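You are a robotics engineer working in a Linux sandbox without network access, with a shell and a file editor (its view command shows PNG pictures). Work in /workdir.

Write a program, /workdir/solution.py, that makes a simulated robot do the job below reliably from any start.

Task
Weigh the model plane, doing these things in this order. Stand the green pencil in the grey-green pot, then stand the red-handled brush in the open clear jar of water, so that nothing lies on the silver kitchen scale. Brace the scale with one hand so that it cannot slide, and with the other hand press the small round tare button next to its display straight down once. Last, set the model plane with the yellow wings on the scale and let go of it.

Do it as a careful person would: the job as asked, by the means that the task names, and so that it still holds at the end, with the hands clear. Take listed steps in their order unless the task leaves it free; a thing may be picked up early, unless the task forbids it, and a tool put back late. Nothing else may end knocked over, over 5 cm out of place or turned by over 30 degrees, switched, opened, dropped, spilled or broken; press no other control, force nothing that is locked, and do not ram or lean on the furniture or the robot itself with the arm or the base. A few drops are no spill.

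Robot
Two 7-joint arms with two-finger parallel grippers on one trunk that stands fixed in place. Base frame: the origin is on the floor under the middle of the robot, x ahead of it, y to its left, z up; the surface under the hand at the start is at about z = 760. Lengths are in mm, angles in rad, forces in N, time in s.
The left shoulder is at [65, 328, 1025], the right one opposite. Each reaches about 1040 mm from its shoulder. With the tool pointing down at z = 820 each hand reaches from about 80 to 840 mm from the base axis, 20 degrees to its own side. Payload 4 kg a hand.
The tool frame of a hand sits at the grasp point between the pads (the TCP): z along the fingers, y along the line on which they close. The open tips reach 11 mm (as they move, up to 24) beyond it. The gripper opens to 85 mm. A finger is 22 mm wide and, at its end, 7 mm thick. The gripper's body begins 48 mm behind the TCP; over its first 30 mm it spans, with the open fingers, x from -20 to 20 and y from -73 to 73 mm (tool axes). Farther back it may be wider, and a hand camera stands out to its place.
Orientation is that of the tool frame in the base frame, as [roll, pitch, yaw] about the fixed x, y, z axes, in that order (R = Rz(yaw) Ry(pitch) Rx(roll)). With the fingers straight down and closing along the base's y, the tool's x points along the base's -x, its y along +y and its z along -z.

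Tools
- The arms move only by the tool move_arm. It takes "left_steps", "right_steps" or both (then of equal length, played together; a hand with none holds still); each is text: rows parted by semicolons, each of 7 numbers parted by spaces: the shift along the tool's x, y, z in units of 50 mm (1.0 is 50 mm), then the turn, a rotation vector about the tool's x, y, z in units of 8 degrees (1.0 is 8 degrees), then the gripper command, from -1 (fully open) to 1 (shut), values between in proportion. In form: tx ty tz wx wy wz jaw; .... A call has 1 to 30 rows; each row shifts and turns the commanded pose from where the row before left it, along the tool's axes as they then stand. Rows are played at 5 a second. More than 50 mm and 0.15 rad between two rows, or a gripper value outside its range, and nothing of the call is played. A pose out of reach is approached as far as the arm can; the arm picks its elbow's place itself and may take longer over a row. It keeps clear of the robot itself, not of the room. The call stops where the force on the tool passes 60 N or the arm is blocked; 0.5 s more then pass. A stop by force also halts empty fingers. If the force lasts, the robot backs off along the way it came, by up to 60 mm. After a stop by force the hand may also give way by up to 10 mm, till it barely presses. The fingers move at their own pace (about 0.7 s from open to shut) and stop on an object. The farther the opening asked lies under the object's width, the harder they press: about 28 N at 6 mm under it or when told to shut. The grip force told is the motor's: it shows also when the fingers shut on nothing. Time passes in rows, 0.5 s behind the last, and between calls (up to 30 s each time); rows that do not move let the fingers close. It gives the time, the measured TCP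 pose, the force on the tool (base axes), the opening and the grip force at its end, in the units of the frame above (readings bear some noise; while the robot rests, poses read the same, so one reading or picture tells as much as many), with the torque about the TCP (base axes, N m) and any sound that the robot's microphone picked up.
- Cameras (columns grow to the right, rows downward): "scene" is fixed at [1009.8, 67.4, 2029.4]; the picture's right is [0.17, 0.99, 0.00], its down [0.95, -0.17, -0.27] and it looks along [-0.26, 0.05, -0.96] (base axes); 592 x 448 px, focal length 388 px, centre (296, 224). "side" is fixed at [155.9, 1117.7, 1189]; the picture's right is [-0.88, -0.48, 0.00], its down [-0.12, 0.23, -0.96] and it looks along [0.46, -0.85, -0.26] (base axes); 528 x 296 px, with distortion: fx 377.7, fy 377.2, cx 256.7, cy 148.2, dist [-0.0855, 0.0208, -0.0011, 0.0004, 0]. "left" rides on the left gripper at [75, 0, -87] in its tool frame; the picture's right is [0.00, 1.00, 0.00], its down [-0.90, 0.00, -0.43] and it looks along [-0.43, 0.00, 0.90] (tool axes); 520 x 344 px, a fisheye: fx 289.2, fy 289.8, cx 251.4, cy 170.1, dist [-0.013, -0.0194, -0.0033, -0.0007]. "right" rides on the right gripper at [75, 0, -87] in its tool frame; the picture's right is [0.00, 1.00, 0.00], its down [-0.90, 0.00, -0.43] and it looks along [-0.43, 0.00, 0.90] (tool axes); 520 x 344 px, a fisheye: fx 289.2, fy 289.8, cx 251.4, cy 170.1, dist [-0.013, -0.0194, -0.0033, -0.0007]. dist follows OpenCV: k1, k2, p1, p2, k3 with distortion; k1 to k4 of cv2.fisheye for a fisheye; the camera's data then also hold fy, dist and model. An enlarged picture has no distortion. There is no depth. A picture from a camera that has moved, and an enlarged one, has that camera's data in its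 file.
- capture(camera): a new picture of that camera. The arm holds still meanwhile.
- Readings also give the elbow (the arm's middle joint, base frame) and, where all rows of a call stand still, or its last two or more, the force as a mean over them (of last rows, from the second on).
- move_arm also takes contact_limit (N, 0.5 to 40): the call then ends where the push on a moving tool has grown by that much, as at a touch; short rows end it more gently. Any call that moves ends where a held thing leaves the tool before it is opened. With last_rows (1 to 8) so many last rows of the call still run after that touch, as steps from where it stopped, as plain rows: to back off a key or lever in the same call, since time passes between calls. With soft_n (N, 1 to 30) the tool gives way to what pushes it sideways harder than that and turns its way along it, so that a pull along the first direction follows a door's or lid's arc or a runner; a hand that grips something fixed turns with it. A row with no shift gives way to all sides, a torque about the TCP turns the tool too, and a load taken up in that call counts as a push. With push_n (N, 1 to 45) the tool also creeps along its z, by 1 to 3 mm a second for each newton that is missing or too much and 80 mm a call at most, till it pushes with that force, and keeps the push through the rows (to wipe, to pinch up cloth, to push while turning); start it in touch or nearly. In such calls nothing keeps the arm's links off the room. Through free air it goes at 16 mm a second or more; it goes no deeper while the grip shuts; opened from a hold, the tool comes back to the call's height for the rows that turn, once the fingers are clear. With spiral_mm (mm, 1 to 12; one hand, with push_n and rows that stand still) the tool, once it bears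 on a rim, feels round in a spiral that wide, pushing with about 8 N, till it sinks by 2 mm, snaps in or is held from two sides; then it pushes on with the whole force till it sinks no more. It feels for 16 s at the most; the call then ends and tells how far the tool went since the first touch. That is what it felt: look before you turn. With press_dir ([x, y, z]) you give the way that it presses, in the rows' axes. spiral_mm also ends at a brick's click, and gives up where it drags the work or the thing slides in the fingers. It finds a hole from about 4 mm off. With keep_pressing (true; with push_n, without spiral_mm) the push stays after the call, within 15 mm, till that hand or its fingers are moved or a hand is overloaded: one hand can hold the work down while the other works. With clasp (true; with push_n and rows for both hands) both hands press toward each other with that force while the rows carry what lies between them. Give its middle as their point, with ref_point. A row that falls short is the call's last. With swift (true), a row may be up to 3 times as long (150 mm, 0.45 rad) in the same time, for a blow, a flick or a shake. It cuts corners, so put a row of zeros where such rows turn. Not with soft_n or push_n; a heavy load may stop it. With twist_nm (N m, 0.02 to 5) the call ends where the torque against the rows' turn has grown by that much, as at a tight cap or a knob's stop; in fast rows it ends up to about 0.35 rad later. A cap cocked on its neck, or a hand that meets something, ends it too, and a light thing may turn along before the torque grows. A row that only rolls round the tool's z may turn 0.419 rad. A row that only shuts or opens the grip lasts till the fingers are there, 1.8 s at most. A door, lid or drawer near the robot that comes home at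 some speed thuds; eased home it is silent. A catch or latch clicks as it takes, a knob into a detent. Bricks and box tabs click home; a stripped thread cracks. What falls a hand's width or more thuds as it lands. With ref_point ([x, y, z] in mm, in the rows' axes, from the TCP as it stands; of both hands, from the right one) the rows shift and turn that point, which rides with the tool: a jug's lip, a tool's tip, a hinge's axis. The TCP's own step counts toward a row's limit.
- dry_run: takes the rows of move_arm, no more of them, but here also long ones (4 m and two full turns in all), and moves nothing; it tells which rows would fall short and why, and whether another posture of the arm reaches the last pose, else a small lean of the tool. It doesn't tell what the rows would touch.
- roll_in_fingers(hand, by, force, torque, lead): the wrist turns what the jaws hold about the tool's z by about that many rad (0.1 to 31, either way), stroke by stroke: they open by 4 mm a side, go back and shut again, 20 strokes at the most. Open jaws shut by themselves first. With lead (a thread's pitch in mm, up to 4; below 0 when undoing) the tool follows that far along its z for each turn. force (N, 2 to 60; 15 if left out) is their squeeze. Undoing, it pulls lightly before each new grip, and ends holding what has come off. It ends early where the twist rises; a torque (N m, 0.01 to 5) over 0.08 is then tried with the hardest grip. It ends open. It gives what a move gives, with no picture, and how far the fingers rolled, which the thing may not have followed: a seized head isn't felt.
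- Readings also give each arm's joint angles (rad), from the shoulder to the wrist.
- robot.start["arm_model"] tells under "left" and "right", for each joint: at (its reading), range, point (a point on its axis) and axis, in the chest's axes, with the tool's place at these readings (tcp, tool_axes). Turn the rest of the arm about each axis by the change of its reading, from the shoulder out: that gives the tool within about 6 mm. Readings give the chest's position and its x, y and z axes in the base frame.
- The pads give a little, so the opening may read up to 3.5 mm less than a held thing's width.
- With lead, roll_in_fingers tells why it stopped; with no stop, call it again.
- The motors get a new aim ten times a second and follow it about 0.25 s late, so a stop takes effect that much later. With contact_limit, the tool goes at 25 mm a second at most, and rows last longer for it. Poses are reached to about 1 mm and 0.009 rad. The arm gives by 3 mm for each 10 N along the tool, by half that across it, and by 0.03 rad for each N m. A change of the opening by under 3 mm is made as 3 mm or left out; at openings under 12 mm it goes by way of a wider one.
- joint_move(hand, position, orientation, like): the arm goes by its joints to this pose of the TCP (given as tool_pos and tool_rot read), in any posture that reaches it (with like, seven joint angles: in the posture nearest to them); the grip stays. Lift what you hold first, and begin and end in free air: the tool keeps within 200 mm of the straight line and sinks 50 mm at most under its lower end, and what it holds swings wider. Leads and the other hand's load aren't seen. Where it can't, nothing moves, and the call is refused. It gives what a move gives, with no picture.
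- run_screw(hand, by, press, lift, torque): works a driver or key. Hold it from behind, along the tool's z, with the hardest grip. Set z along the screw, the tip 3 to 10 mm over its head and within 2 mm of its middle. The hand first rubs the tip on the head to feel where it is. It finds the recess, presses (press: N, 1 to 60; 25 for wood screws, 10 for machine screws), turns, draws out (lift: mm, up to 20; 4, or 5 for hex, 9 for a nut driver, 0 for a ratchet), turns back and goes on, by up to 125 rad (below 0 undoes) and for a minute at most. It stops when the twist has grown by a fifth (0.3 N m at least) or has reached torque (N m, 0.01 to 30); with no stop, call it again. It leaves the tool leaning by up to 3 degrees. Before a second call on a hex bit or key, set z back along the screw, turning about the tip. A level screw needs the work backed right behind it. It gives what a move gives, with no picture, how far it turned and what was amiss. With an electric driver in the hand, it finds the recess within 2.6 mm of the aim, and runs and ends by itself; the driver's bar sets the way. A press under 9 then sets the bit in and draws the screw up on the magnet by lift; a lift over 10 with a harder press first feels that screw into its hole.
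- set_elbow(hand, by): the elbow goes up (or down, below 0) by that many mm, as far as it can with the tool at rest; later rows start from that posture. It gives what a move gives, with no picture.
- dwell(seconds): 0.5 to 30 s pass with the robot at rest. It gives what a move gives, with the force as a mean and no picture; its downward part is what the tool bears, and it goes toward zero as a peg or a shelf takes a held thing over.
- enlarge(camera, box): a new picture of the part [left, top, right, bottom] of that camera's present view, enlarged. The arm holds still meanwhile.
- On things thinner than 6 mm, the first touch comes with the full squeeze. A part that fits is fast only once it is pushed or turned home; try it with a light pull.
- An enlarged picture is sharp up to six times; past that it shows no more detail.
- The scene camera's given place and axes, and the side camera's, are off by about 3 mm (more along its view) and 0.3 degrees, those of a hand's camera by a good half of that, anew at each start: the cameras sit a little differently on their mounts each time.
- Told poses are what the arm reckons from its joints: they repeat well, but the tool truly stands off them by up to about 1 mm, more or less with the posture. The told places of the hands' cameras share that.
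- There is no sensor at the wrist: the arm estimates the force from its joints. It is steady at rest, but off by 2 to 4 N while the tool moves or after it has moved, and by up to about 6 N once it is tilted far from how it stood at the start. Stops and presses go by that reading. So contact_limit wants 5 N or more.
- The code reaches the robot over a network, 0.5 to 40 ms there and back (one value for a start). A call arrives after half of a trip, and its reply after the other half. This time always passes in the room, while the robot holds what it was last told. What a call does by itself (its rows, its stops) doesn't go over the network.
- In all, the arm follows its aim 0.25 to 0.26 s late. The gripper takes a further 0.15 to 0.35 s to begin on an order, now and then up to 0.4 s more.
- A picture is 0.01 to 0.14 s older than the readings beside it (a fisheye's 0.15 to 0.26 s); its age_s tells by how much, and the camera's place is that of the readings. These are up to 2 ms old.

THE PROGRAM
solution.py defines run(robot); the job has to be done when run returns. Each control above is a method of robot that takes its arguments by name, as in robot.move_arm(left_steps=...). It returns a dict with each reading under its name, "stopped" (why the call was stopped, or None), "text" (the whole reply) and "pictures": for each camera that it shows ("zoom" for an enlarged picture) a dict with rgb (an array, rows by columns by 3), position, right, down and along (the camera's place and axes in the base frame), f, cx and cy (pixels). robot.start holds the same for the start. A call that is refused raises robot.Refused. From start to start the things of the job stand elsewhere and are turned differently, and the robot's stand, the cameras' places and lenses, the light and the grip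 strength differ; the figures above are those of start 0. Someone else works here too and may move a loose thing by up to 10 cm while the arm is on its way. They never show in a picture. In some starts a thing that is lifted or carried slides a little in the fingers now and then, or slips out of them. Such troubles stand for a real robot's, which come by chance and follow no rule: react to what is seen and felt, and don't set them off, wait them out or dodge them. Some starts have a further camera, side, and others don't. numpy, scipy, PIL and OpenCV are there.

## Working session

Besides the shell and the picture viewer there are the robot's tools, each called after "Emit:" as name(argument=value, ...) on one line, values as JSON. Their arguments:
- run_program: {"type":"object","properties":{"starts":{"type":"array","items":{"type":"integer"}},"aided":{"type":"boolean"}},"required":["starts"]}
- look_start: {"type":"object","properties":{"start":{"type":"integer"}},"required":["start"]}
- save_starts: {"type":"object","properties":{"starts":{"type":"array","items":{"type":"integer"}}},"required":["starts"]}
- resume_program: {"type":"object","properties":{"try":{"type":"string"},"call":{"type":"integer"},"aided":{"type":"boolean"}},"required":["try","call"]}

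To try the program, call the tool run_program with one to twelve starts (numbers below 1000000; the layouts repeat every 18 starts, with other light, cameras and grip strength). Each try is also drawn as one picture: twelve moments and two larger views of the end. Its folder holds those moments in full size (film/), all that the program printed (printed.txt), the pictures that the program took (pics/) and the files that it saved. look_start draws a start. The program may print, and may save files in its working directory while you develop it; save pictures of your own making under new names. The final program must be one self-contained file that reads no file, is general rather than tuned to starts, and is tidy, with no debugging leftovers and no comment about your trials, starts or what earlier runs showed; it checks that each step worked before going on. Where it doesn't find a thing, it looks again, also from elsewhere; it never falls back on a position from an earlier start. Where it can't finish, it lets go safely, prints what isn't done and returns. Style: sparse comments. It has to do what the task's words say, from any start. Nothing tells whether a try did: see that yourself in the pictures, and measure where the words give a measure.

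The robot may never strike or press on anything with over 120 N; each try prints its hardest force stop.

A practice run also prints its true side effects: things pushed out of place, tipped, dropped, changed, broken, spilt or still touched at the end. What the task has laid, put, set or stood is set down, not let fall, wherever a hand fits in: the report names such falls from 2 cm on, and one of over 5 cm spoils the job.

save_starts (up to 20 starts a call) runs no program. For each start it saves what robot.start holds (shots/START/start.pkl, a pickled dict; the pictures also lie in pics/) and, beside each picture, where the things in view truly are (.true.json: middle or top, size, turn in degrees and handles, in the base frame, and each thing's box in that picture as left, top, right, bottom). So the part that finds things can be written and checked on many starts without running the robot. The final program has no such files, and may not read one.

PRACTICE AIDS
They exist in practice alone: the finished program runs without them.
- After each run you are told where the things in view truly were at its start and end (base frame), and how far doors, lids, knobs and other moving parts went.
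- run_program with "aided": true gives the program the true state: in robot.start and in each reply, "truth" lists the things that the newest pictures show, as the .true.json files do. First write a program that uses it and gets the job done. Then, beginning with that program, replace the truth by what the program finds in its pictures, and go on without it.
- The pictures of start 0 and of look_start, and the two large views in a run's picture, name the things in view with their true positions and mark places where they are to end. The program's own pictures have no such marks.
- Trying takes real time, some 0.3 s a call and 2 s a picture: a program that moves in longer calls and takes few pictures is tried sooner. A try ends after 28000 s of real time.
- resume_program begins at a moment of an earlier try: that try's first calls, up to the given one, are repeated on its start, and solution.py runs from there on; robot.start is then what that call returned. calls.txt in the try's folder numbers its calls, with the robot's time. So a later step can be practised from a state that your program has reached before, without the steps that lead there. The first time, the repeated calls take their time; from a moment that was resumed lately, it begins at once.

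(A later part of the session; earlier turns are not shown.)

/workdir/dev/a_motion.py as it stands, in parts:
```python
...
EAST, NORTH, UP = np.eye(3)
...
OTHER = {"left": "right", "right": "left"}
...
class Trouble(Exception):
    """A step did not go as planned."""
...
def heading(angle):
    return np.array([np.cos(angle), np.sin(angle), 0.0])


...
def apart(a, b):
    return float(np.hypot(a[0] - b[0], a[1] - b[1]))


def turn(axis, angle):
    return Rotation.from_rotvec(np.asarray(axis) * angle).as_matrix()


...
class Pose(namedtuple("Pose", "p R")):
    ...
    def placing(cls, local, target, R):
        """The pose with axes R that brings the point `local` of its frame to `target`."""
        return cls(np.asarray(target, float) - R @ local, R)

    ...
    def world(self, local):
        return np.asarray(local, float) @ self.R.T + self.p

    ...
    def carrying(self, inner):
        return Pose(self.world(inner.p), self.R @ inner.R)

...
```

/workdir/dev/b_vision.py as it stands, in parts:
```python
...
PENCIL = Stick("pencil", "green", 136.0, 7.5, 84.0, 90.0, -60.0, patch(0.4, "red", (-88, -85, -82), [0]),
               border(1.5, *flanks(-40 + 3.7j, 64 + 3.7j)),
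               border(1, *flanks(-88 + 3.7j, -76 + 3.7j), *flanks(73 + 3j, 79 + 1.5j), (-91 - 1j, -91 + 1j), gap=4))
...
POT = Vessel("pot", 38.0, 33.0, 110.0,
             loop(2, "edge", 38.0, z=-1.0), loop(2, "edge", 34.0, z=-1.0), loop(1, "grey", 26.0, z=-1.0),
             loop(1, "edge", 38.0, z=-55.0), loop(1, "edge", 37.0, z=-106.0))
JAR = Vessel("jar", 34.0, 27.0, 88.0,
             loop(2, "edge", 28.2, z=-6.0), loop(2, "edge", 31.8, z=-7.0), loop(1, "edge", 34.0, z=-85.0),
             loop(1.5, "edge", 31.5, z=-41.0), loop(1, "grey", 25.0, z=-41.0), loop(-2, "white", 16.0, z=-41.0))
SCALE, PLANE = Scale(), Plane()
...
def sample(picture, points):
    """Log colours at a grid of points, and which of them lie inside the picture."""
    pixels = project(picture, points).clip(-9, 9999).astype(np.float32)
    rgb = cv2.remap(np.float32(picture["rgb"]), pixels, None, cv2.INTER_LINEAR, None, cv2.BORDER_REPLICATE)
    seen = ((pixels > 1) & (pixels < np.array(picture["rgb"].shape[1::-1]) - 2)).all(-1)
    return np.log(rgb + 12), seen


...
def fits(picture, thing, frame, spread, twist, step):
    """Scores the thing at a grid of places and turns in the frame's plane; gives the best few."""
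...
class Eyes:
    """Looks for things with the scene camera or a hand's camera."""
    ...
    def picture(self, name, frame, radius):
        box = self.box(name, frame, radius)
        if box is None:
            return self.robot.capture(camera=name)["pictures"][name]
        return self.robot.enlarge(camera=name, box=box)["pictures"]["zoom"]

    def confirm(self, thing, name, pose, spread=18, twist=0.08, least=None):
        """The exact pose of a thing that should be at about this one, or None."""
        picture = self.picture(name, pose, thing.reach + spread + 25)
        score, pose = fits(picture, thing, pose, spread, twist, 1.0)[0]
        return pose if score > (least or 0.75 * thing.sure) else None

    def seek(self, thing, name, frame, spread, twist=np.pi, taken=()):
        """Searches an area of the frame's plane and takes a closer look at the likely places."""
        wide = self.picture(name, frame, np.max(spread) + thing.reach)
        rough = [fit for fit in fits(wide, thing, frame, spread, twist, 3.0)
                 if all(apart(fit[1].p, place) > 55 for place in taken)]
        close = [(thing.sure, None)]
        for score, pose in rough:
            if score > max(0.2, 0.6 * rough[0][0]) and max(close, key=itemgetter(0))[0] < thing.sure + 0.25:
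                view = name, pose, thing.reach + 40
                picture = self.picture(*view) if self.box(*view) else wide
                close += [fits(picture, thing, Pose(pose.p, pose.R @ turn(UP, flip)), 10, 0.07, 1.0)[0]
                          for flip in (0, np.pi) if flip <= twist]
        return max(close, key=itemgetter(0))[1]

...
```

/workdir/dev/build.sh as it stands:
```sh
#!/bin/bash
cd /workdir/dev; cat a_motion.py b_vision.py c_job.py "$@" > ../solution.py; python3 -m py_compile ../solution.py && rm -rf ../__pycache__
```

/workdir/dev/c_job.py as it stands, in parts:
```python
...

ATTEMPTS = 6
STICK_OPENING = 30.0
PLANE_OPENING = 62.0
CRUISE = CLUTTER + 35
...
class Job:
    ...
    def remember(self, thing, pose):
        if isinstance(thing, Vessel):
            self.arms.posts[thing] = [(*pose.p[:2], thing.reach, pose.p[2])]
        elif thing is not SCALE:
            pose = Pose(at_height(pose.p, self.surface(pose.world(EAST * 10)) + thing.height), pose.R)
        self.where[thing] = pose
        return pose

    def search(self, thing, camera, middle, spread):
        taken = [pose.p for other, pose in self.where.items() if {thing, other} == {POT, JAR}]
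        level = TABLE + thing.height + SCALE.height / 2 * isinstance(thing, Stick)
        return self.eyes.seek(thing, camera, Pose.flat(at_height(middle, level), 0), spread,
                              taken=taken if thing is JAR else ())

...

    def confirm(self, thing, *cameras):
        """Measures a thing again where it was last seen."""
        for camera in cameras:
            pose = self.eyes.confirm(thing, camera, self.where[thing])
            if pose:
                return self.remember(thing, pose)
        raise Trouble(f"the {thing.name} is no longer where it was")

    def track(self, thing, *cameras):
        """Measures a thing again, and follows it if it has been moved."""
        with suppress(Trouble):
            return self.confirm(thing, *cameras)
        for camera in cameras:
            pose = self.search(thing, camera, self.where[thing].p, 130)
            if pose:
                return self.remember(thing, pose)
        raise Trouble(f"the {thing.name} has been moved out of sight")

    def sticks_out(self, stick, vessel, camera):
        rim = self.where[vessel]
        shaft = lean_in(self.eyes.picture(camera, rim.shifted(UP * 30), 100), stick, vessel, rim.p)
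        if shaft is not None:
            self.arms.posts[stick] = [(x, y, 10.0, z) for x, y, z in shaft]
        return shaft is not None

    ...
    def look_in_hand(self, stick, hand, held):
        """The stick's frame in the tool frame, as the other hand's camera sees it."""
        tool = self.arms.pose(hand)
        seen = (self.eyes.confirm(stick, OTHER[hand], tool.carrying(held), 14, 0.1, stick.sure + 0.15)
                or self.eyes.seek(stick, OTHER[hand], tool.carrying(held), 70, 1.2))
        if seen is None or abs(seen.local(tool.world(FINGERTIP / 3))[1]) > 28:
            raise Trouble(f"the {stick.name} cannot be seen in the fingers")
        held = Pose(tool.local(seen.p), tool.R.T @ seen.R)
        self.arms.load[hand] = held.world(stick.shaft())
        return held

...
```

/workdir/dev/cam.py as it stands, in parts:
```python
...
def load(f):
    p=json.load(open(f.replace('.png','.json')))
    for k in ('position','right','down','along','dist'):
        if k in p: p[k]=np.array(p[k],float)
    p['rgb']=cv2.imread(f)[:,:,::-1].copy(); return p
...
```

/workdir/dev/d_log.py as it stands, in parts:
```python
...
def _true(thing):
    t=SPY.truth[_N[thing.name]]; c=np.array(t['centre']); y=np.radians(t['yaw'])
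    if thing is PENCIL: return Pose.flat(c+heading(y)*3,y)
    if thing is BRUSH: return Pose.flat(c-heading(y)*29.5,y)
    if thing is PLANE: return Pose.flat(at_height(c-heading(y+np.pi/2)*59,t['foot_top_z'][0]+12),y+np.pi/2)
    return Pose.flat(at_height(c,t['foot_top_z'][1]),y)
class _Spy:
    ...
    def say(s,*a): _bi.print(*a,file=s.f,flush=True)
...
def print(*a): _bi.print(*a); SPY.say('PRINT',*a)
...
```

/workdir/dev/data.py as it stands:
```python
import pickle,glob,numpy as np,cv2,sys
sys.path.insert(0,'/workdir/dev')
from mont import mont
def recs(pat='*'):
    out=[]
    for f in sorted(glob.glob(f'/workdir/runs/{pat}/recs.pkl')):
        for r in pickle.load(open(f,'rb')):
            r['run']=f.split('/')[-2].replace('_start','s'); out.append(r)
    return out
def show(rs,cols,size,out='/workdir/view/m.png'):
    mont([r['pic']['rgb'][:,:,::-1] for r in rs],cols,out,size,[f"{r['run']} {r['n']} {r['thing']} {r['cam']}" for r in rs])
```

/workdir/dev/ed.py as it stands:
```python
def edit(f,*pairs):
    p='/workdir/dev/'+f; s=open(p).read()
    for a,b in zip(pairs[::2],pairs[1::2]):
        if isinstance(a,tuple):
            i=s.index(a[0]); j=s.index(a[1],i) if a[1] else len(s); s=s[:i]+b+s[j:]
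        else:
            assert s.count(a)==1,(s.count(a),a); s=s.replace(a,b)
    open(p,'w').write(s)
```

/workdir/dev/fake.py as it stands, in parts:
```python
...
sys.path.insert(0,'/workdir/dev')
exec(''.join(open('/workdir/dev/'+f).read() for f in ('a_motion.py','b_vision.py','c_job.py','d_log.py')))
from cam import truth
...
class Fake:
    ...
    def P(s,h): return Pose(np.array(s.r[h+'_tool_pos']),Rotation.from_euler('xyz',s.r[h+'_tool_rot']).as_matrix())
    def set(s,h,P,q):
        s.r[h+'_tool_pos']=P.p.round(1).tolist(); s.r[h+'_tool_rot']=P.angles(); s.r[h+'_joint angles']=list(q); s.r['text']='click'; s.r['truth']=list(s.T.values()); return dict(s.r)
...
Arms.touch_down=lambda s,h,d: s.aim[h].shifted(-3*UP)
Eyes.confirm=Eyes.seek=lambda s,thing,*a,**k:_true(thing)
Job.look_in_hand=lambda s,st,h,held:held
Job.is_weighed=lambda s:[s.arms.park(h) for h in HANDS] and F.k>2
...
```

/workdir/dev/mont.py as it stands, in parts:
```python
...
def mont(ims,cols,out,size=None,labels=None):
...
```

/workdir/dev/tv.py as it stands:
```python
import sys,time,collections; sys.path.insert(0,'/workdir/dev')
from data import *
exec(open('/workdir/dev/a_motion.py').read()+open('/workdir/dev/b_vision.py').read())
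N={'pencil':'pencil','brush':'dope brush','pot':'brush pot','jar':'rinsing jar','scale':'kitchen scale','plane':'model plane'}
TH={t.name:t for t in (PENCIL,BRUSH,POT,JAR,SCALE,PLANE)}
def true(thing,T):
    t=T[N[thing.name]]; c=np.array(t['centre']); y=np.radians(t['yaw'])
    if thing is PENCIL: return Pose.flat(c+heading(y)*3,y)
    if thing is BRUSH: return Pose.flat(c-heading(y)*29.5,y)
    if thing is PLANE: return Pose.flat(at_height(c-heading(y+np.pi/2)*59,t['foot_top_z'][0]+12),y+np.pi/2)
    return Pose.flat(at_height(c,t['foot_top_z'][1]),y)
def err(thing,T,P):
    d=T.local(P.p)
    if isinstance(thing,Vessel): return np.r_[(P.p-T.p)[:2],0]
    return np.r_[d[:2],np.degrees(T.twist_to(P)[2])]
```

View /workdir/view/m.png

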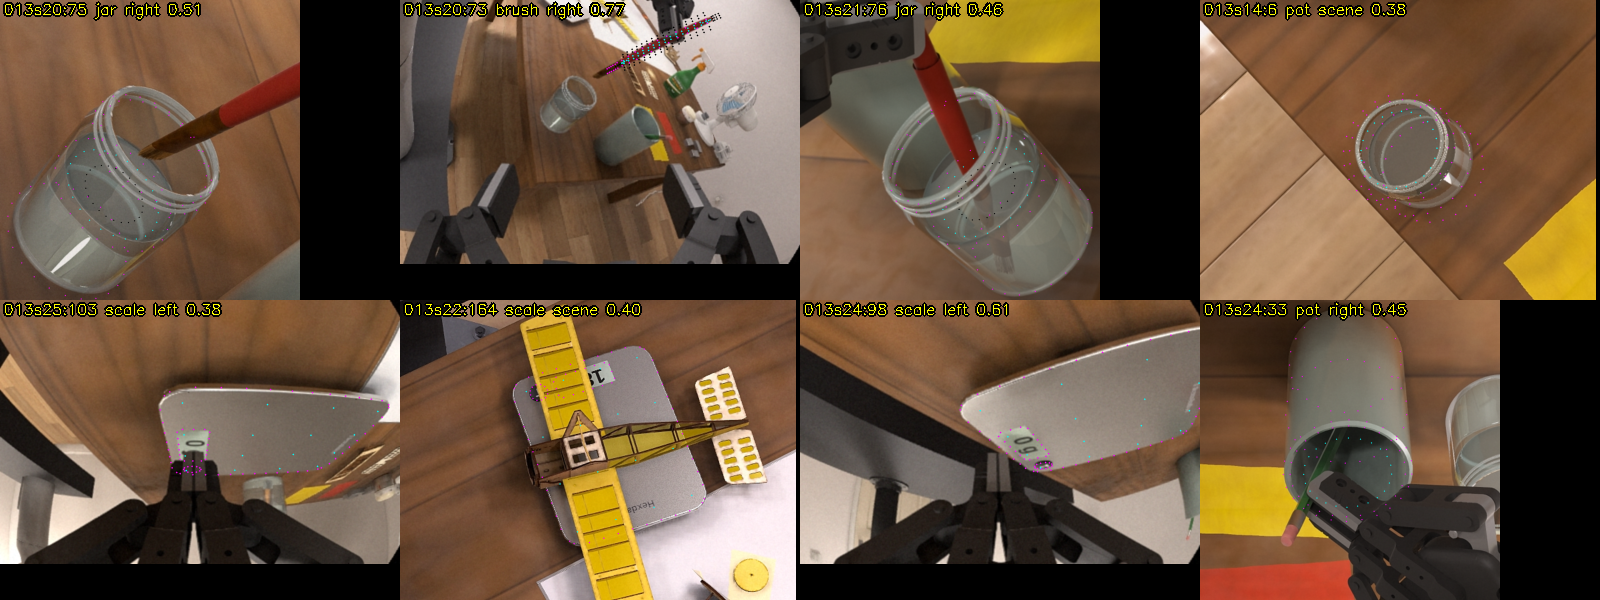

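```bash
cd /workdir/dev; export OMP_NUM_THREADS=1 OPENBLAS_NUM_THREADS=1; python - <<'E'
from ed import edit
edit('b_vision.py',
('''    def confirm(self, thing, name''','''    def seek('''),
'''    def refit(self, thing, name, pose):
        """The score and exact pose of a thing that should be at about this pose."""
        return fits(self.picture(name, pose, thing.reach + 42), thing, pose, 18, 0.09, 1.0)[0]

''',
'''for flip in (0, np.pi) if flip <= twist]''','''for flip in flips]''',
'''        close = [(thing.sure, None)]
''','''        flips = [0] if isinstance(thing, Vessel) or twist < np.pi else [0, np.pi]
        close = [(thing.sure, None)]
''')
edit('c_job.py',
('''    def confirm(self, thing, *cameras)''','''    def sticks_out'''),
'''    def confirm(self, thing, *cameras):
        """Measures a thing again where it was last seen."""
        for camera in cameras:
            score, pose = self.eyes.refit(thing, camera, self.where[thing])
            if score > PARTLY_HIDDEN * thing.sure:
                return self.remember(thing, pose)
        raise Trouble(f"the {thing.name} is no longer where it was")

    def track(self, thing, *cameras):
        """Measures a thing again, and follows it if it has been moved."""
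        matches = []
        for camera in cameras:
            matches.append(self.eyes.refit(thing, camera, self.where[thing]))
            score, pose = max(matches, key=itemgetter(0))
            found = pose if score > thing.sure + 0.1 else self.search(thing, camera, pose.p, 140)
            if found:
                same = score > PARTLY_HIDDEN * thing.sure and apart(found.p, pose.p) < 15
                return self.remember(thing, pose if same else found)
        if score > PARTLY_HIDDEN * thing.sure:
            return self.remember(thing, pose)
        raise Trouble(f"the {thing.name} has been moved out of sight")

''',
'''        seen = (self.eyes.confirm(stick, OTHER[hand], tool.carrying(held), 14, 0.1, stick.sure + 0.15)
                or self.eyes.seek(stick, OTHER[hand], tool.carrying(held), 70, 1.2))
''','''        score, seen = self.eyes.refit(stick, OTHER[hand], tool.carrying(held))
        if score < stick.sure + 0.2:
            seen = self.eyes.seek(stick, OTHER[hand], tool.carrying(held), 70, 1.2)
''',
'''ATTEMPTS = 6
''','''ATTEMPTS = 6
PARTLY_HIDDEN = 0.75
''')
edit('fake.py','''Eyes.confirm=Eyes.seek=lambda s,thing,*a,**k:_true(thing)''','''Eyes.seek=lambda s,thing,*a,**k:_true(thing)
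Eyes.refit=lambda s,thing,*a,**k:(1,_true(thing))''')
E
cat > f_shift.py <<'E'


# ---- dev: false beliefs, as though things had been moved after the survey
_rng=np.random.default_rng(); _done=set()
def _shift(self,thing,key):
    if key in _done: return
    _done.add(key); P=self.where[thing]
    rad=lambda t:{POT:45,JAR:42,SCALE:110,PLANE:150}.get(t,0)
    for _ in range(99):
        d=heading(_rng.uniform(0,7))*_rng.uniform(25,100)
        if all(apart(P.p+d,Q.p)>rad(thing)+rad(t) for t,Q in self.where.items() if t is not thing and rad(t) and rad(thing)): break
    self.remember(thing,Pose(P.p+d,P.R@turn(UP,_rng.uniform(-.2,.2)*_rng.integers(2))))
    SPY.say('PRINT Set belief',thing.name,d[:2].round().tolist())
_sv=Job.survey
def _survey(self,*things):
    _sv(self,*things); last=things[-1]
    if isinstance(last,Stick):
        if (last,0) not in _done and _rng.random()<.4: _shift(self,last,(last,0))
        else: _shift(self,POT if last is PENCIL else JAR,(last,1))
    elif last is SCALE: _shift(self,SCALE,'tare')
    elif last is PLANE:
        if 'plane' not in _done and _rng.random()<.5: _shift(self,PLANE,'plane')
        else: _shift(self,SCALE,'weigh')
Job.survey=_survey
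_ps=Job.pick_stick
def _pick(self,plan,stick,pose_for):
    H=_ps(self,plan,stick,pose_for)
    if _rng.random()<.5: return H
    a,s=_rng.uniform(-.35,.35),_rng.uniform(-15,15); SPY.say('PRINT Set belief slide',round(s),round(a,2))
    return Pose.placing(EAST*(stick.grip+s),H.world(EAST*stick.grip),H.R@turn(UP,a))
Job.pick_stick=_pick
E
cd ..; dev/build.sh d_log.py f_shift.py; python dev/fake.py 1 2
```

```text
1  92 sim 155 cpu 15
2  86 sim 143 cpu 22
```

Emit:
run_program(starts=[0,2,3,6,7,16], aided=true)

```text
start 0: the program ran to its end; ended at 320 s after 217 calls; force stops 0; side effects: none; picture: runs/014_start0/film.png
truly, at the start (base frame, mm): pencil middle [419.0, 213.0, 782.0], turned -63.0 degrees; brush pot middle [364.0, -4.0, 815.0], turned 45.0 degrees; model stand middle [1178.0, 428.0, 789.0], turned 66.0 degrees; dope brush middle [475.0, 248.0, 783.0], turned -63.0 degrees; rinsing jar middle [523.0, -120.0, 804.0], turned 104.0 degrees; kitchen scale middle [430.0, 219.0, 769.0], turned -63.0 degrees; kitchen scale tare button middle [387.0, 142.0, 779.0], slid to -0.0 (shut 0.0, open 2.0); model plane middle [804.0, 362.0, 793.0], turned -58.0 degrees; wing frame middle [680.0, -70.0, 762.0], turned -86.0 degrees; tissue scrap middle [655.0, 209.0, 780.0], its own corners [[628.0, 196.0, 793.0], [680.0, 213.0, 801.0], [679.0, 227.0, 768.0], [629.0, 211.0, 761.0]], 41% lying open
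truly, at the end (base frame, mm): pencil middle [355.0, -12.0, 841.0], turned 52.0 degrees; brush pot middle [364.0, -4.0, 815.0], turned 45.0 degrees; model stand middle [1178.0, 428.0, 789.0], turned 66.0 degrees; dope brush middle [518.0, -140.0, 846.0], turned 73.0 degrees; rinsing jar middle [523.0, -120.0, 804.0], turned 104.0 degrees; kitchen scale middle [430.0, 219.0, 769.0], turned -63.0 degrees; kitchen scale tare button middle [387.0, 142.0, 779.0], slid to -0.0 (shut 0.0, open 2.0); model plane middle [453.0, 263.0, 811.0], turned -13.0 degrees
truly, parts that move: kitchen scale tare button slides from 0 (shut) to 2 (open) mm: -0 at the start, -0 to 2 on the way, -0 at the end; water mister trigger turns from 0 (shut) to 20 (open) degrees: -0 at the start, -0 to -0 on the way, -0 at the end; dial turns from 0 (shut) to 355 (open) degrees: 0 at the start, 0 to 0 on the way, 0 at the end
Setback: the brush is no longer where it was.
Setback: the two hands cannot both reach the scale.
Done: the plane lies on the tared scale.

start 2: the program ran to its end; ended at 502 s after 323 calls; force stops 0; side effects: none; picture: runs/014_start2/film.png
truly, at the start (base frame, mm): pencil middle [462.0, 173.0, 782.0], turned -45.0 degrees; brush pot middle [469.0, -336.0, 815.0], turned -141.0 degrees; model stand middle [1193.0, 270.0, 789.0], turned 143.0 degrees; dope brush middle [504.0, 223.0, 783.0], turned -45.0 degrees; rinsing jar middle [355.0, -277.0, 804.0], turned 99.0 degrees; kitchen scale middle [470.0, 182.0, 769.0], turned -45.0 degrees; kitchen scale tare button middle [453.0, 95.0, 779.0], slid to -0.0 (shut 0.0, open 2.0); model plane middle [804.0, 362.0, 793.0], turned -58.0 degrees; tissue scrap middle [655.0, 209.0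, 780.0], its own corners [[628.0, 196.0, 793.0], [680.0, 213.0, 801.0], [679.0, 227.0, 768.0], [629.0, 211.0, 761.0]], 41% lying open; wheel on a stick middle [657.0, 208.0, 776.0], turned 17.0 degrees; wheel middle [656.0, 253.0, 761.0], turned -70.0 degrees; tissue scrap middle [664.0, 246.0, 762.0], its own corners [[653.0, 282.0, 762.0], [624.0, 249.0, 761.0], [681.0, 212.0, 760.0], [700.0, 242.0, 761.0]], 100% lying open; tissue square middle [661.0, 389.0, 761.0], its own corners [[624.0, 432.0, 760.0], [625.0, 347.0, 760.0], [699.0, 350.0, 760.0], [696.0, 427.0, 760.0]], 100% lying open; rudder middle [655.0, 397.0, 761.0], turned -88.0 degrees; paste glass middle [657.0, 499.0, 788.0], turned -90.0 degrees
truly, at the end (base frame, mm): pencil middle [469.0, -348.0, 841.0], turned 92.0 degrees; brush pot middle [469.0, -336.0, 815.0], turned -141.0 degrees; model stand middle [1193.0, 270.0, 789.0], turned 143.0 degrees; dope brush middle [360.0, -299.0, 850.0], turned 94.0 degrees; rinsing jar middle [355.0, -277.0, 804.0], turned 99.0 degrees; kitchen scale middle [470.0, 182.0, 769.0], turned -45.0 degrees; kitchen scale tare button middle [453.0, 95.0, 779.0], slid to -0.0 (shut 0.0, open 2.0); model plane middle [511.0, 210.0, 811.0], turned -59.0 degrees
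truly, parts that move: kitchen scale tare button slides from 0 (shut) to 2 (open) mm: -0 at the start, -0 to 1 on the way, -0 at the end; water mister trigger turns from 0 (shut) to 20 (open) degrees: -0 at the start, -0 to -0 on the way, -0 at the end; dial turns from 0 (shut) to 355 (open) degrees: 0 at the start, 0 to 0 on the way, 0 at the end
Setback: it slipped out of the fingers.
Setback: it slipped out of the fingers.
Setback: it slipped out of the fingers.
Setback: the scale is no longer where it was.
Setback: the plane is no longer where it was.
Done: the plane lies on the tared scale.

start 3: the program ran to its end; ended at 355 s after 220 calls; force stops 0; side effects: none; picture: runs/014_start3/film.png
truly, at the start (base frame, mm): pencil middle [420.0, 45.0, 782.0], turned -60.0 degrees; brush pot middle [524.0, -246.0, 815.0], turned -49.0 degrees; model stand middle [1152.0, 224.0, 789.0], turned 148.0 degrees; dope brush middle [473.0, 82.0, 783.0], turned -60.0 degrees; rinsing jar middle [466.0, -352.0, 804.0], turned 93.0 degrees; kitchen scale middle [430.0, 51.0, 769.0], turned -60.0 degrees; kitchen scale tare button middle [391.0, -28.0, 779.0], slid to -0.0 (shut 0.0, open 2.0); model plane middle [754.0, 362.0, 793.0], turned -58.0 degrees; tissue scrap middle [605.0, 209.0, 780.0], its own corners [[578.0, 196.0, 793.0], [630.0, 213.0, 801.0], [629.0, 227.0, 768.0], [579.0, 211.0, 761.0]], 41% lying open; wheel on a stick middle [607.0, 208.0, 776.0], turned 17.0 degrees; wheel middle [606.0, 253.0, 761.0], turned -70.0 degrees; tissue scrap middle [614.0, 246.0, 762.0], its own corners [[603.0, 282.0, 762.0], [574.0, 249.0, 761.0], [631.0, 212.0, 760.0], [650.0, 242.0, 761.0]], 100% lying open; tissue square middle [611.0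, 389.0, 761.0], its own corners [[574.0, 432.0, 760.0], [575.0, 347.0, 760.0], [649.0, 350.0, 760.0], [646.0, 427.0, 760.0]], 100% lying open; rudder middle [605.0, 397.0, 761.0], turned -88.0 degrees
truly, at the end (base frame, mm): pencil middle [526.0, -258.0, 841.0], turned 114.0 degrees; brush pot middle [524.0, -246.0, 815.0], turned -49.0 degrees; model stand middle [1152.0, 224.0, 789.0], turned 148.0 degrees; dope brush middle [464.0, -372.0, 847.0], turned 75.0 degrees; rinsing jar middle [466.0, -352.0, 804.0], turned 93.0 degrees; kitchen scale middle [430.0, 51.0, 769.0], turned -60.0 degrees; kitchen scale tare button middle [391.0, -28.0, 779.0], slid to -0.0 (shut 0.0, open 2.0); model plane middle [478.0, 70.0, 811.0], turned -70.0 degrees
truly, parts that move: kitchen scale tare button slides from 0 (shut) to 2 (open) mm: -0 at the start, -0 to 2 on the way, -0 at the end; water mister trigger turns from 0 (shut) to 20 (open) degrees: -0 at the start, -0 to -0 on the way, -0 at the end; dial turns from 0 (shut) to 355 (open) degrees: 0 at the start, 0 to 0 on the way, 0 at the end
Setback: the pencil is no longer where it was.
Done: the plane lies on the tared scale.

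start 6: the program ran to its end; ended at 432 s after 285 calls; force stops 0; side effects: none; picture: runs/014_start6/film.png
truly, at the start (base frame, mm): pencil middle [363.0, 29.0, 782.0], turned -100.0 degrees; brush pot middle [494.0, -250.0, 815.0], turned 91.0 degrees; model stand middle [1133.0, 385.0, 789.0], turned 109.0 degrees; dope brush middle [428.0, 23.0, 783.0], turned -100.0 degrees; rinsing jar middle [536.0, -144.0, 804.0], turned 168.0 degrees; kitchen scale middle [375.0, 27.0, 769.0], turned -100.0 degrees; kitchen scale tare button middle [294.0, -8.0, 779.0], slid to -0.0 (shut 0.0, open 2.0); model plane middle [754.0, 312.0, 793.0], turned -58.0 degrees; tissue scrap middle [605.0, 159.0, 780.0], its own corners [[578.0, 146.0, 793.0], [630.0, 163.0, 801.0], [629.0, 177.0, 768.0], [579.0, 161.0, 761.0]], 41% lying open; wheel on a stick middle [607.0, 158.0, 776.0], turned 17.0 degrees; wheel middle [606.0, 203.0, 761.0], turned -70.0 degrees; tissue scrap middle [614.0, 196.0, 762.0], its own corners [[603.0, 232.0, 762.0], [574.0, 199.0, 761.0], [631.0, 162.0, 760.0], [650.0, 192.0, 761.0]], 100% lying open; tissue square middle [611.0, 339.0, 761.0], its own corners [[574.0, 382.0, 760.0], [575.0, 297.0, 760.0], [649.0, 300.0, 760.0], [646.0, 377.0, 760.0]], 100% lying open; rudder middle [605.0, 347.0, 761.0], turned -88.0 degrees
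truly, at the end (base frame, mm): pencil middle [492.0, -262.0, 841.0], turned 75.0 degrees; brush pot middle [494.0, -250.0, 815.0], turned 91.0 degrees; model stand middle [1133.0, 385.0, 789.0], turned 109.0 degrees; dope brush middle [534.0, -165.0, 848.0], turned -105.0 degrees; rinsing jar middle [536.0, -144.0, 804.0], turned 168.0 degrees; kitchen scale middle [371.0, 79.0, 769.0], turned -101.0 degrees; kitchen scale tare button middle [289.0, 46.0, 779.0], slid to -0.0 (shut 0.0, open 2.0); model plane middle [410.0, 100.0, 811.0], turned -46.0 degrees
truly, parts that move: kitchen scale tare button slides from 0 (shut) to 2 (open) mm: -0 at the start, -0 to 2 on the way, -0 at the end; dial turns from 0 (shut) to 355 (open) degrees: 0 at the start, 0 to 0 on the way, 0 at the end; water mister trigger turns from 0 (shut) to 20 (open) degrees: -0 at the start, -0 to -0 on the way, -0 at the end
Setback: the brush is no longer where it was.
Setback: the scale is no longer where it was.
Setback: the scale is no longer where it was.
Setback: the plane is no longer where it was.
Done: the plane lies on the tared scale.

start 7: the program ran to its end; ended at 544 s after 378 calls; force stops 0; side effects: none; picture: runs/014_start7/film.png
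truly, at the start (base frame, mm): pencil middle [536.0, -45.0, 782.0], turned -92.0 degrees; brush pot middle [507.0, -442.0, 815.0], turned 140.0 degrees; model stand middle [1118.0, 318.0, 789.0], turned -178.0 degrees; dope brush middle [601.0, -42.0, 783.0], turned -92.0 degrees; rinsing jar middle [580.0, -214.0, 804.0], turned 137.0 degrees; kitchen scale middle [548.0, -45.0, 769.0], turned -92.0 degrees; kitchen scale tare button middle [473.0, -91.0, 779.0], slid to -0.0 (shut 0.0, open 2.0); model plane middle [854.0, 262.0, 793.0], turned -58.0 degrees; tissue scrap middle [705.0, 109.0, 780.0], its own corners [[678.0, 96.0, 793.0], [730.0, 113.0, 801.0], [729.0, 127.0, 768.0], [679.0, 111.0, 761.0]], 41% lying open; wheel on a stick middle [707.0, 108.0, 776.0], turned 17.0 degrees; wheel middle [706.0, 153.0, 761.0], turned -70.0 degrees; tissue scrap middle [714.0, 146.0, 762.0], its own corners [[703.0, 182.0, 762.0], [674.0, 149.0, 761.0], [731.0, 112.0, 760.0], [750.0, 142.0, 761.0]], 100% lying open
truly, at the end (base frame, mm): pencil middle [506.0, -454.0, 841.0], turned 85.0 degrees; brush pot middle [507.0, -442.0, 815.0], turned 140.0 degrees; model stand middle [1118.0, 318.0, 789.0], turned -178.0 degrees; dope brush middle [585.0, -194.0, 848.0], turned 81.0 degrees; rinsing jar middle [580.0, -214.0, 804.0], turned 137.0 degrees; kitchen scale middle [548.0, -45.0, 769.0], turned -92.0 degrees; kitchen scale tare button middle [473.0, -91.0, 779.0], slid to -0.0 (shut 0.0, open 2.0); model plane middle [594.0, -61.0, 811.0], turned -116.0 degrees
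truly, parts that move: kitchen scale tare button slides from 0 (shut) to 2 (open) mm: -0 at the start, -0 to 2 on the way, -0 at the end; water mister trigger turns from 0 (shut) to 20 (open) degrees: -0 at the start, -0 to -0 on the way, -0 at the end; dial turns from 0 (shut) to 355 (open) degrees: 0 at the start, 0 to 0 on the way, 0 at the end
Setback: the brush cannot be seen in the fingers.
Setback: the brush is no longer where it was.
Setback: the scale is no longer where it was.
Setback: the wings no longer fit beside the scale.
Setback: the plane is no longer where it was.
Done: the plane lies on the tared scale.

start 16: the program ran to its end; ended at 367 s after 262 calls; force stops 0; side effects: none; picture: runs/014_start16/film.png
truly, at the start (base frame, mm): pencil middle [396.0, 177.0, 782.0], turned -82.0 degrees; brush pot middle [354.0, -150.0, 815.0], turned -178.0 degrees; model stand middle [1099.0, 254.0, 789.0], turned 42.0 degrees; dope brush middle [460.0, 191.0, 783.0], turned -82.0 degrees; rinsing jar middle [365.0, -326.0, 804.0], turned 43.0 degrees; kitchen scale middle [408.0, 179.0, 769.0], turned -82.0 degrees; kitchen scale tare button middle [342.0, 121.0, 779.0], slid to -0.0 (shut 0.0, open 2.0); model plane middle [754.0, 262.0, 793.0], turned -58.0 degrees; tissue scrap middle [605.0, 109.0, 780.0], its own corners [[578.0, 96.0, 793.0], [630.0, 113.0, 801.0], [629.0, 127.0, 768.0], [579.0, 111.0, 761.0]], 41% lying open; wheel on a stick middle [607.0, 108.0, 776.0], turned 17.0 degrees; wheel middle [606.0, 153.0, 761.0], turned -70.0 degrees; rudder middle [605.0, 297.0, 761.0], turned -88.0 degrees; tissue square middle [611.0, 289.0, 761.0], its own corners [[574.0, 332.0, 760.0], [575.0, 247.0, 760.0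], [649.0, 250.0, 760.0], [646.0, 327.0, 760.0]], 100% lying open; tissue scrap middle [614.0, 146.0, 762.0], its own corners [[603.0, 182.0, 762.0], [574.0, 149.0, 761.0], [631.0, 112.0, 760.0], [650.0, 142.0, 761.0]], 100% lying open; paste glass middle [607.0, 399.0, 788.0], turned -90.0 degrees
truly, at the end (base frame, mm): pencil middle [346.0, -159.0, 841.0], turned 51.0 degrees; brush pot middle [354.0, -150.0, 815.0], turned -178.0 degrees; model stand middle [1099.0, 254.0, 789.0], turned 42.0 degrees; dope brush middle [358.0, -346.0, 846.0], turned 75.0 degrees; rinsing jar middle [365.0, -326.0, 804.0], turned 43.0 degrees; kitchen scale middle [348.0, 101.0, 769.0], turned -80.0 degrees; kitchen scale tare button middle [283.0, 40.0, 779.0], slid to -0.0 (shut 0.0, open 2.0); model plane middle [390.0, 124.0, 811.0], turned -47.0 degrees
truly, parts that move: kitchen scale tare button slides from 0 (shut) to 2 (open) mm: -0 at the start, -0 to 2 on the way, -0 at the end
Setback: the pencil is no longer where it was.
Setback: the scale is no longer where it was.
Setback: the scale is no longer where it was.
Setback: the plane is no longer where it was.
Done: the plane lies on the tared scale.
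```

```bash
cd /workdir; for s in 2 6 7; do echo == $s; grep -E "PRINT Set|inhand|truth (pencil|dope|kitchen|rins|brush)|contact_limit" runs/014_start$s/log.txt | cut -c1-125 | sed 's/\.0//g;s/^ *//' ; done
```

```text
== 2
PRINT Set belief pencil [21, -20]
truth pencil [460, 173, 882] -45 18
truth pencil [554, -75, 936] 13 22
truth pencil [565, -137, 764] 24 0
PRINT Setback: it slipped out of the fingers.
PRINT Set belief pot [86, 18]
truth pencil [553, -146, 764] 22 18
PRINT Setback: it slipped out of the fingers.
truth pencil [553, -147, 864] 22 18
PRINT Set belief slide 0 0.12
truth pencil [508, -249, 934] 50 30
truth pencil [465, -352, 1094] 88 67
truth pencil [467, -350, 993] 88 67
inhand pencil change [2, -6] -5 err [-0, 1, -5]
truth pencil [468, -360, 937] 88 72
inhand pencil change [2, 0] -2 err [-1, 1, -7]
102 186.5 move_arm left {'contact_limit': 6} [467.1, -341.6, 912.3] F [0.5, 1.3, 0] op 6.3 38.1   
truth pencil [467, -348, 855] 89 74
truth pencil [469, -348, 841] 92 60
PRINT Set belief jar [10, 95]
truth dope brush [503, 222, 884] -45 1
truth dope brush [475, 116, 783] -35 85
PRINT Setback: it slipped out of the fingers.
truth dope brush [474, 115, 884] -35 90
truth dope brush [427, -107, 929] 15 58
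truth dope brush [350, -301, 1026] 90 90
truth dope brush [352, -300, 975] 90 90
inhand brush change [-4, -3] 0 err [1, 1, 3]
truth dope brush [356, -300, 916] 90 90
inhand brush change [1, -0] 0 err [0, 1, 1]
188 311 move_arm left {'contact_limit': 6} [356.1, -283, 908] F [2.6, -0.3, 2.8] op 8.9 38.5   
truth dope brush [356, -289, 858] 90 90
truth dope brush [360, -299, 850] 94 105
PRINT Set belief scale [-31, 53]
PRINT Setback: the scale is no longer where it was.
PRINT Set belief plane [82, 29]
PRINT Setback: the plane is no longer where it was.
PRINT Set belief scale [28, -49]
290 459.8 move_arm left {'contact_limit': 6} [719.7, 310.9, 801.7] F [-3, 0.7, -0.1] op 62.2 0.2   
== 6
PRINT Set belief pot [0, -73]
truth pencil [365, 29, 882] -100 22
PRINT Set belief slide -3 -01
truth pencil [494, -347, 1046] 90 74
truth pencil [494, -345, 995] 90 74
inhand pencil change [-3, 1] 1 err [-1, 0, -6]
truth pencil [486, -277, 1043] 74 74
truth pencil [487, -275, 993] 74 74
inhand pencil change [-0, 0] -1 err [0, 0, -5]
truth pencil [487, -272, 939] 76 75
inhand pencil change [0, -1] 0 err [1, 1, -5]
40 81.1 move_arm left {'contact_limit': 6} [494.5, -253.8, 908.1] F [0.6, -2.1, -0.1] op 6.5 22.1   
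truth pencil [492, -261, 853] 76 75
truth pencil [492, -262, 841] 75 62
PRINT Set belief brush [-40, -0]
PRINT Setback: the brush is no longer where it was.
PRINT Set belief jar [-19, -20]
truth dope brush [425, 23, 783] -102 1
truth dope brush [425, 23, 885] -102 1
truth dope brush [561, -159, 1078] 2 73
truth dope brush [561, -159, 1029] 2 73
inhand brush change [-40, 0] 0 err [-4, 0, -17]
truth dope brush [515, -91, 924] -44 27
truth dope brush [526, -176, 1091] -103 73
truth dope brush [527, -175, 991] -103 73
inhand brush change [44, 0] -1 err [4, 18, -59]
truth dope brush [526, -176, 1040] -103 73
truth dope brush [526, -189, 1084] -104 74
truth dope brush [528, -187, 1033] -104 74
inhand brush change [0, 0] 1 err [5, 16, -59]
truth dope brush [528, -184, 978] -103 73
inhand brush change [-1, -2] 1 err [4, 17, -58]
128 208.1 move_arm left {'contact_limit': 6} [536, -154.3, 915.9] F [1.2, -1.1, -0.5] op 10.4 22.8   
truth dope brush [530, -175, 913] -104 71
truth dope brush [534, -165, 848] -105 59
PRINT Set belief scale [-33, 89]
PRINT Setback: the scale is no longer where it was.
truth kitchen scale [371, 79, 770] -101 1
PRINT Setback: the scale is no longer where it was.
PRINT Set belief plane [97, 4]
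PRINT Setback: the plane is no longer where it was.
PRINT Set belief scale [-38, 39]
257 390.6 move_arm left {'contact_limit': 6} [671.9, 256.5, 802.4] F [-0.1, 0.4, 0.7] op 62.3 0   
== 7
PRINT Set belief pot [24, 8]
truth pencil [535, -44, 882] -93 15
truth pencil [545, -467, 1041] 104 73
truth pencil [548, -466, 991] 104 73
inhand pencil change [3, -0] -1 err [0, 1, -5]
truth pencil [546, -466, 1040] 104 73
truth pencil [506, -470, 1044] 87 74
truth pencil [506, -468, 992] 89 74
inhand pencil change [-2, -0] 1 err [-1, 0, -3]
truth pencil [509, -465, 936] 88 73
inhand pencil change [3, 1] 0 err [1, 0, -6]
40 86.2 move_arm left {'contact_limit': 6} [508, -447.6, 906.7] F [-2, -1.2, -1.1] op 6.8 40.4   
truth pencil [508, -454, 855] 88 73
truth pencil [506, -454, 841] 85 59
PRINT Set belief jar [20, -41]
truth dope brush [601, -42, 884] -92 1
truth dope brush [622, -215, 1084] 76 72
truth dope brush [621, -216, 1034] 76 72
inhand brush change [-3, 2] -1 err [-3, -15, -57]
truth dope brush [594, -171, 1082] 76 73
truth dope brush [593, -172, 1031] 76 73
inhand brush change [-23, -1] 2 err [-2, -8, -35]
truth dope brush [593, -176, 1060] 76 71
truth dope brush [592, -177, 1009] 76 71
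PRINT Setback: the brush cannot be seen in the fingers.
truth dope brush [592, -177, 1059] 76 71
truth dope brush [601, -41, 913] -92 1
truth dope brush [601, -41, 813] -92 1
truth dope brush [601, -41, 795] -92 0
truth dope brush [601, -41, 790] -92 0
truth dope brush [601, -42, 785] -92 0
PRINT Set belief brush [11, -55]
PRINT Setback: the brush is no longer where it was.
truth dope brush [602, -43, 885] -94 0
PRINT Set belief slide -6 0.34
truth dope brush [602, -42, 934] -94 0
truth dope brush [577, -265, 1035] -105 53
inhand brush change [-8, -12] -20 err [10, 36, -46]
truth dope brush [517, -196, 984] -177 38
truth dope brush [598, -169, 1079] 75 73
truth dope brush [597, -169, 1030] 75 73
inhand brush change [-8, 5] -1 err [-3, -14, -48]
truth dope brush [594, -179, 968] 74 74
inhand brush change [8, 1] 1 err [-3, -13, -57]
199 302.3 move_arm right {'contact_limit': 6} [586, -210.9, 913.7] F [0.3, 0.3, -0.4] op 10.3 41.3   
truth dope brush [591, -190, 912] 74 74
truth dope brush [585, -194, 848] 81 59
PRINT Set belief scale [20, 90]
PRINT Setback: the scale is no longer where it was.
PRINT Set belief scale [81, 16]
284 417 move_arm left {'contact_limit': 6} [764.3, 206.8, 800.1] F [-1.2, -0.3, -1.2] op 62.4 0   
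PRINT Setback: the wings no longer fit beside the scale.
PRINT Set belief plane [91, 22]
PRINT Setback: the plane is no longer where it was.
351 503.7 move_arm left {'contact_limit': 6} [767.8, 208.9, 801.2] F [-0.6, 0.3, -0.6] op 61.9 0   
```

```bash
cd /workdir; grep -B7 "slipped" runs/014_start2/log.txt | cut -c1-175 | sed 's/^ *//' ; for s in 6 7; do echo == $s; grep -B1 -E "fit brush|(err|BAD) brush" runs/014_start$s/log.txt | grep -v "^--" | cut -c1-80 | sed 's/\.0//g;s/^ *//' | head -$((s==6?34:14)); done
```

```text
25 69.0 move_arm left  [426.5, 206.6, 904.1] F [0.9, 1.0, 0.3] op 6.7 37.9   
truth pencil [460.0, 173.0, 882.0] -45.0 18
REFUSED joint_move {'hand': 'left', 'position': [460.24814031715533, -350.28763419600887, 1092.6239628757116], 'orienta it found no way there; nothing moved
26 72.9 joint_move left  [512.3, -72.6, 967.4] F [1.2, 3.9, -0.5] op 6.7 38.3 [0.4, 0.6, -0.1, 1.5, -0.6, 0.9, -0.5]  
truth pencil [554.0, -75.0, 936.0] 13.0 22
27 74.8 joint_move left  [513.9, -126.1, 986.5] F [-0.6, -0.2, -1.5] op 0.0 31.7 [0.5, 0.6, -0.0, 1.3, -0.6, 1.0, -0.8] stopped (left hand): the held thing left the tool; the 
truth pencil [565.0, -137.0, 764.0] 24.0 0
PRINT Setback: it slipped out of the fingers.
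--
55 119.0 move_arm left  [517.1, -158.2, 787.0] F [-1.3, 1.8, 1.1] op 30.0 0.0   
56 120.2 move_arm left  [517.4, -158.4, 786.1] F [-0.1, 1.6, 2.0] op 30.0 0.5   
57 121.3 move_arm left  [517.4, -158.4, 786.0] F [-1.6, 3.3, 6.5] op 30.0 0.1   
58 122.4 move_arm left  [516.9, -157.5, 787.4] F [0.2, 1.4, -0.3] op 30.0 0.1   
59 123.9 move_arm left  [516.9, -157.5, 787.5] F [0.1, 1.7, -0.5] op 7.8 39.2   
60 125.5 move_arm left  [516.7, -157.5, 887.2] F [0.7, 1.0, -0.1] op 0.0 31.4  stopped in row 5 (left hand): the held thing left the tool; the commanded pose is now the measur
truth pencil [553.0, -146.0, 764.0] 22.0 18
PRINT Setback: it slipped out of the fingers.
--
135 224.4 move_arm left  [470.4, 254.9, 802.8] F [-1.1, 1.7, 7.8] op 30.0 0.1   
136 225.3 move_arm left  [470.4, 255.0, 803.8] F [0.9, 1.5, 0.7] op 30.0 0.1   
137 226.9 move_arm left  [470.4, 255.0, 803.9] F [1.8, 0.7, 0.7] op 8.9 38.7   
138 228.6 move_arm left  [470.4, 254.7, 904.1] F [0.4, 1.9, -1.6] op 8.9 38.9   
truth dope brush [503.0, 222.0, 884.0] -45.0 1
139 232.1 joint_move left  [463.5, 152.6, 915.1] F [-0.1, 0.1, -0.2] op 0.0 31.1 [0.5, 0.5, 0.1, 1.6, -0.1, 1.1, -0.0] stopped (left hand): the held thing left the tool; the c
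truth dope brush [475.0, 116.0, 783.0] -35.0 85
PRINT Setback: it slipped out of the fingers.
== 6
62 capture scene
fit brush 600 [0.71, 0.43, 0.33] [434, 56, 774]
63 enlarge scene [234, 228, 358, 322]
fit brush 10 [0.86] [433, 56, 774]
fit brush 10 [0.67] [433, 55, 774]
err brush scene [-4, -1, -0] 0.7
BAD brush scene [3, -40, -0] 0.7
67 capture left
fit brush 18 [04] [411, 69, 783]
86 enlarge scene [237, 242, 355, 331]
fit brush 30 [0.32, 0.18, 06] [423, 26, 774]
87 enlarge scene [242, 231, 367, 325]
fit brush 10 [0.48] [428, 30, 774]
fit brush 10 [0.4] [429, 31, 774]
BAD brush scene [23, -1, -0] 175.8
91 capture left
fit brush 18 [0.58] [431, 47, 783]
BAD brush left [5, -1, -0] 178.3
93 capture left
fit brush 18 [0.62] [431, 50, 783]
BAD brush left [2, -1, -0] 177.7
104 enlarge right [87, 0, 303, 215]
fit brush 18 [0.6] [552, -159, 998]
105 enlarge right [61, 0, 313, 252]
fit brush 70 [0.55, 0.41, 0.22] [564, -159, 1036]
106 enlarge right [71, 0, 297, 226]
fit brush 10 [0.53] [565, -159, 1040]
107 enlarge right [121, 0, 308, 187]
fit brush 10 [0.39] [534, -159, 941]
114 enlarge right [96, 65, 344, 312]
fit brush 18 [0.41] [526, -179, 1003]
115 capture right
fit brush 70 [0.47, 0.39, 0.24] [529, -167, 962]
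116 enlarge right [115, 48, 346, 279]
== 7
61 capture scene
fit brush 600 [0.7, 0.52, 0.47] [614, -19, 774]
62 enlarge scene [221, 165, 342, 256]
fit brush 10 [0.85] [614, -18, 774]
fit brush 10 [0.85] [614, -16, 774]
BAD brush scene [3, 12, -0] -179
69 capture right
fit brush 18 [0.76] [602, -11, 783]
BAD brush right [-2, 0, -0] 177.7
71 capture right
fit brush 18 [0.73] [602, -9, 783]
BAD brush right [-4, 0, -0] 179.7
84 enlarge left [101, 0, 281, 180]
fit brush 18 [0.52] [620, -223, 1003]
```

```bash
cd /workdir; export OMP_NUM_THREADS=1 OPENBLAS_NUM_THREADS=1; cat > dev/flipdata.py <<'E'
exec(open('/workdir/dev/tv.py').read())
out=collections.defaultdict(list)
for f in sorted(glob.glob('/workdir/runs/01[1-9]*/recs.pkl')):
    seen=set()
    for r in recs(f.split('/')[-2]):
        if r['kind']!='fit' or r['step']!=1 or r['thing'] not in('brush','pencil','scale','plane') or N[r['thing']] not in r['truth']: continue
        th=TH[r['thing']]; P=Pose(*r['pose']); key=(r['thing'],r['cam'],*(P.p/40).round())
        if abs(P.R[2,2])<.9 or key in seen: continue
        T=true(th,r['truth'])
        if apart(T.p,P.p)>18: continue
        seen.add(key); out[r['thing']].append((r['run'],r['n'],r['cam'],r['pic'],(P.p,T.R)))
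for k,v in out.items(): pickle.dump(v,open(f'/tmp/flip_{k}.pkl','wb')); print(k,len(v))
E
cat > dev/flip.py <<'E'
exec(open('/workdir/dev/tv.py').read())
for name in sys.argv[1:]:
    th=TH[name]; G=collections.defaultdict(list)
    for run,n,cam,pic,P in pickle.load(open(f'/tmp/flip_{name}.pkl','rb')):
        a,b=(fits(pic,th,Pose(P[0],P[1]@turn(UP,f)),10,.07,1.)[0][0] for f in (0,np.pi))
        G[cam=='scene'].append((a-b,a,run,n))
    for k,v in G.items():
        v.sort(); print(name,'scene' if k else 'hand',len(v),'margin med %.2f'%np.median([o[0] for o in v]),'low',*['%.2f@%s:%d'%(o[0],o[2],o[3]) for o in v[:4]],'score min %.2f med %.2f'%(min(o[1] for o in v),np.median([o[1] for o in v])))
E
python dev/flipdata.py; python dev/flip.py brush pencil scale plane; python - <<'E'
exec(open('/workdir/dev/tv.py').read())
ims=[];labs=[]
for name in('brush','pencil'):
  D=[d for d in pickle.load(open(f'/tmp/flip_{name}.pkl','rb'))]
  for run,n,cam,pic,P in [d for d in D if d[0] in('014s7','014s2')][:5]+D[::13][:5]:
    P=fits(pic,TH[name],Pose(*P),10,.07,1.)[0][1]
    x,y=np.meshgrid(np.arange(-125,140,.33),np.arange(-14,14,.33)); c,_=sample(pic,P.world(np.dstack([x,y,0*x])))
    ims.append(np.uint8((np.exp(c)-12).clip(0,255))[:,:,::-1]); labs.append(f'{run}:{n} {cam}')
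mont([i for p in zip(ims[:10],ims[10:]) for i in p],2,'/workdir/view/m.png',None,[i for p in zip(labs[:10],labs[10:]) for i in p])
E
```

```text
scale 101
pencil 65
brush 71
plane 85
brush scene 36 margin med 0.17 low 0.01@014s7:62 0.11@013s23:90 0.13@012s13:57 0.15@012s11:53 score min 0.80 med 0.87
brush hand 35 margin med 0.14 low -0.05@014s16:89 0.06@012s11:56 0.07@011s9:57 0.07@013s16:55 score min 0.79 med 0.83
pencil scene 31 margin med 0.05 low 0.01@013s22:13 0.03@011s9:14 0.03@014s7:11 0.03@013s19:11 score min 0.83 med 0.86
pencil hand 34 margin med 0.04 low -0.06@013s20:19 -0.05@012s8:17 -0.02@011s10:21 0.01@012s15:14 score min 0.79 med 0.84
scale scene 33 margin med 0.19 low 0.05@014s6:189 0.14@011s12:9 0.16@013s24:8 0.16@012s15:8 score min 0.37 med 0.70
scale hand 68 margin med 0.16 low 0.01@014s16:142 0.06@012s0:92 0.07@012s15:103 0.08@012s13:106 score min 0.33 med 0.62
plane scene 57 margin med 0.19 low 0.08@014s6:223 0.13@011s10:130 0.13@013s22:129 0.13@013s25:132 score min 0.56 med 0.71
plane hand 28 margin med 0.14 low 0.10@013s22:136 0.11@014s6:253 0.11@013s20:140 0.12@011s9:135 score min 0.62 med 0.66
```

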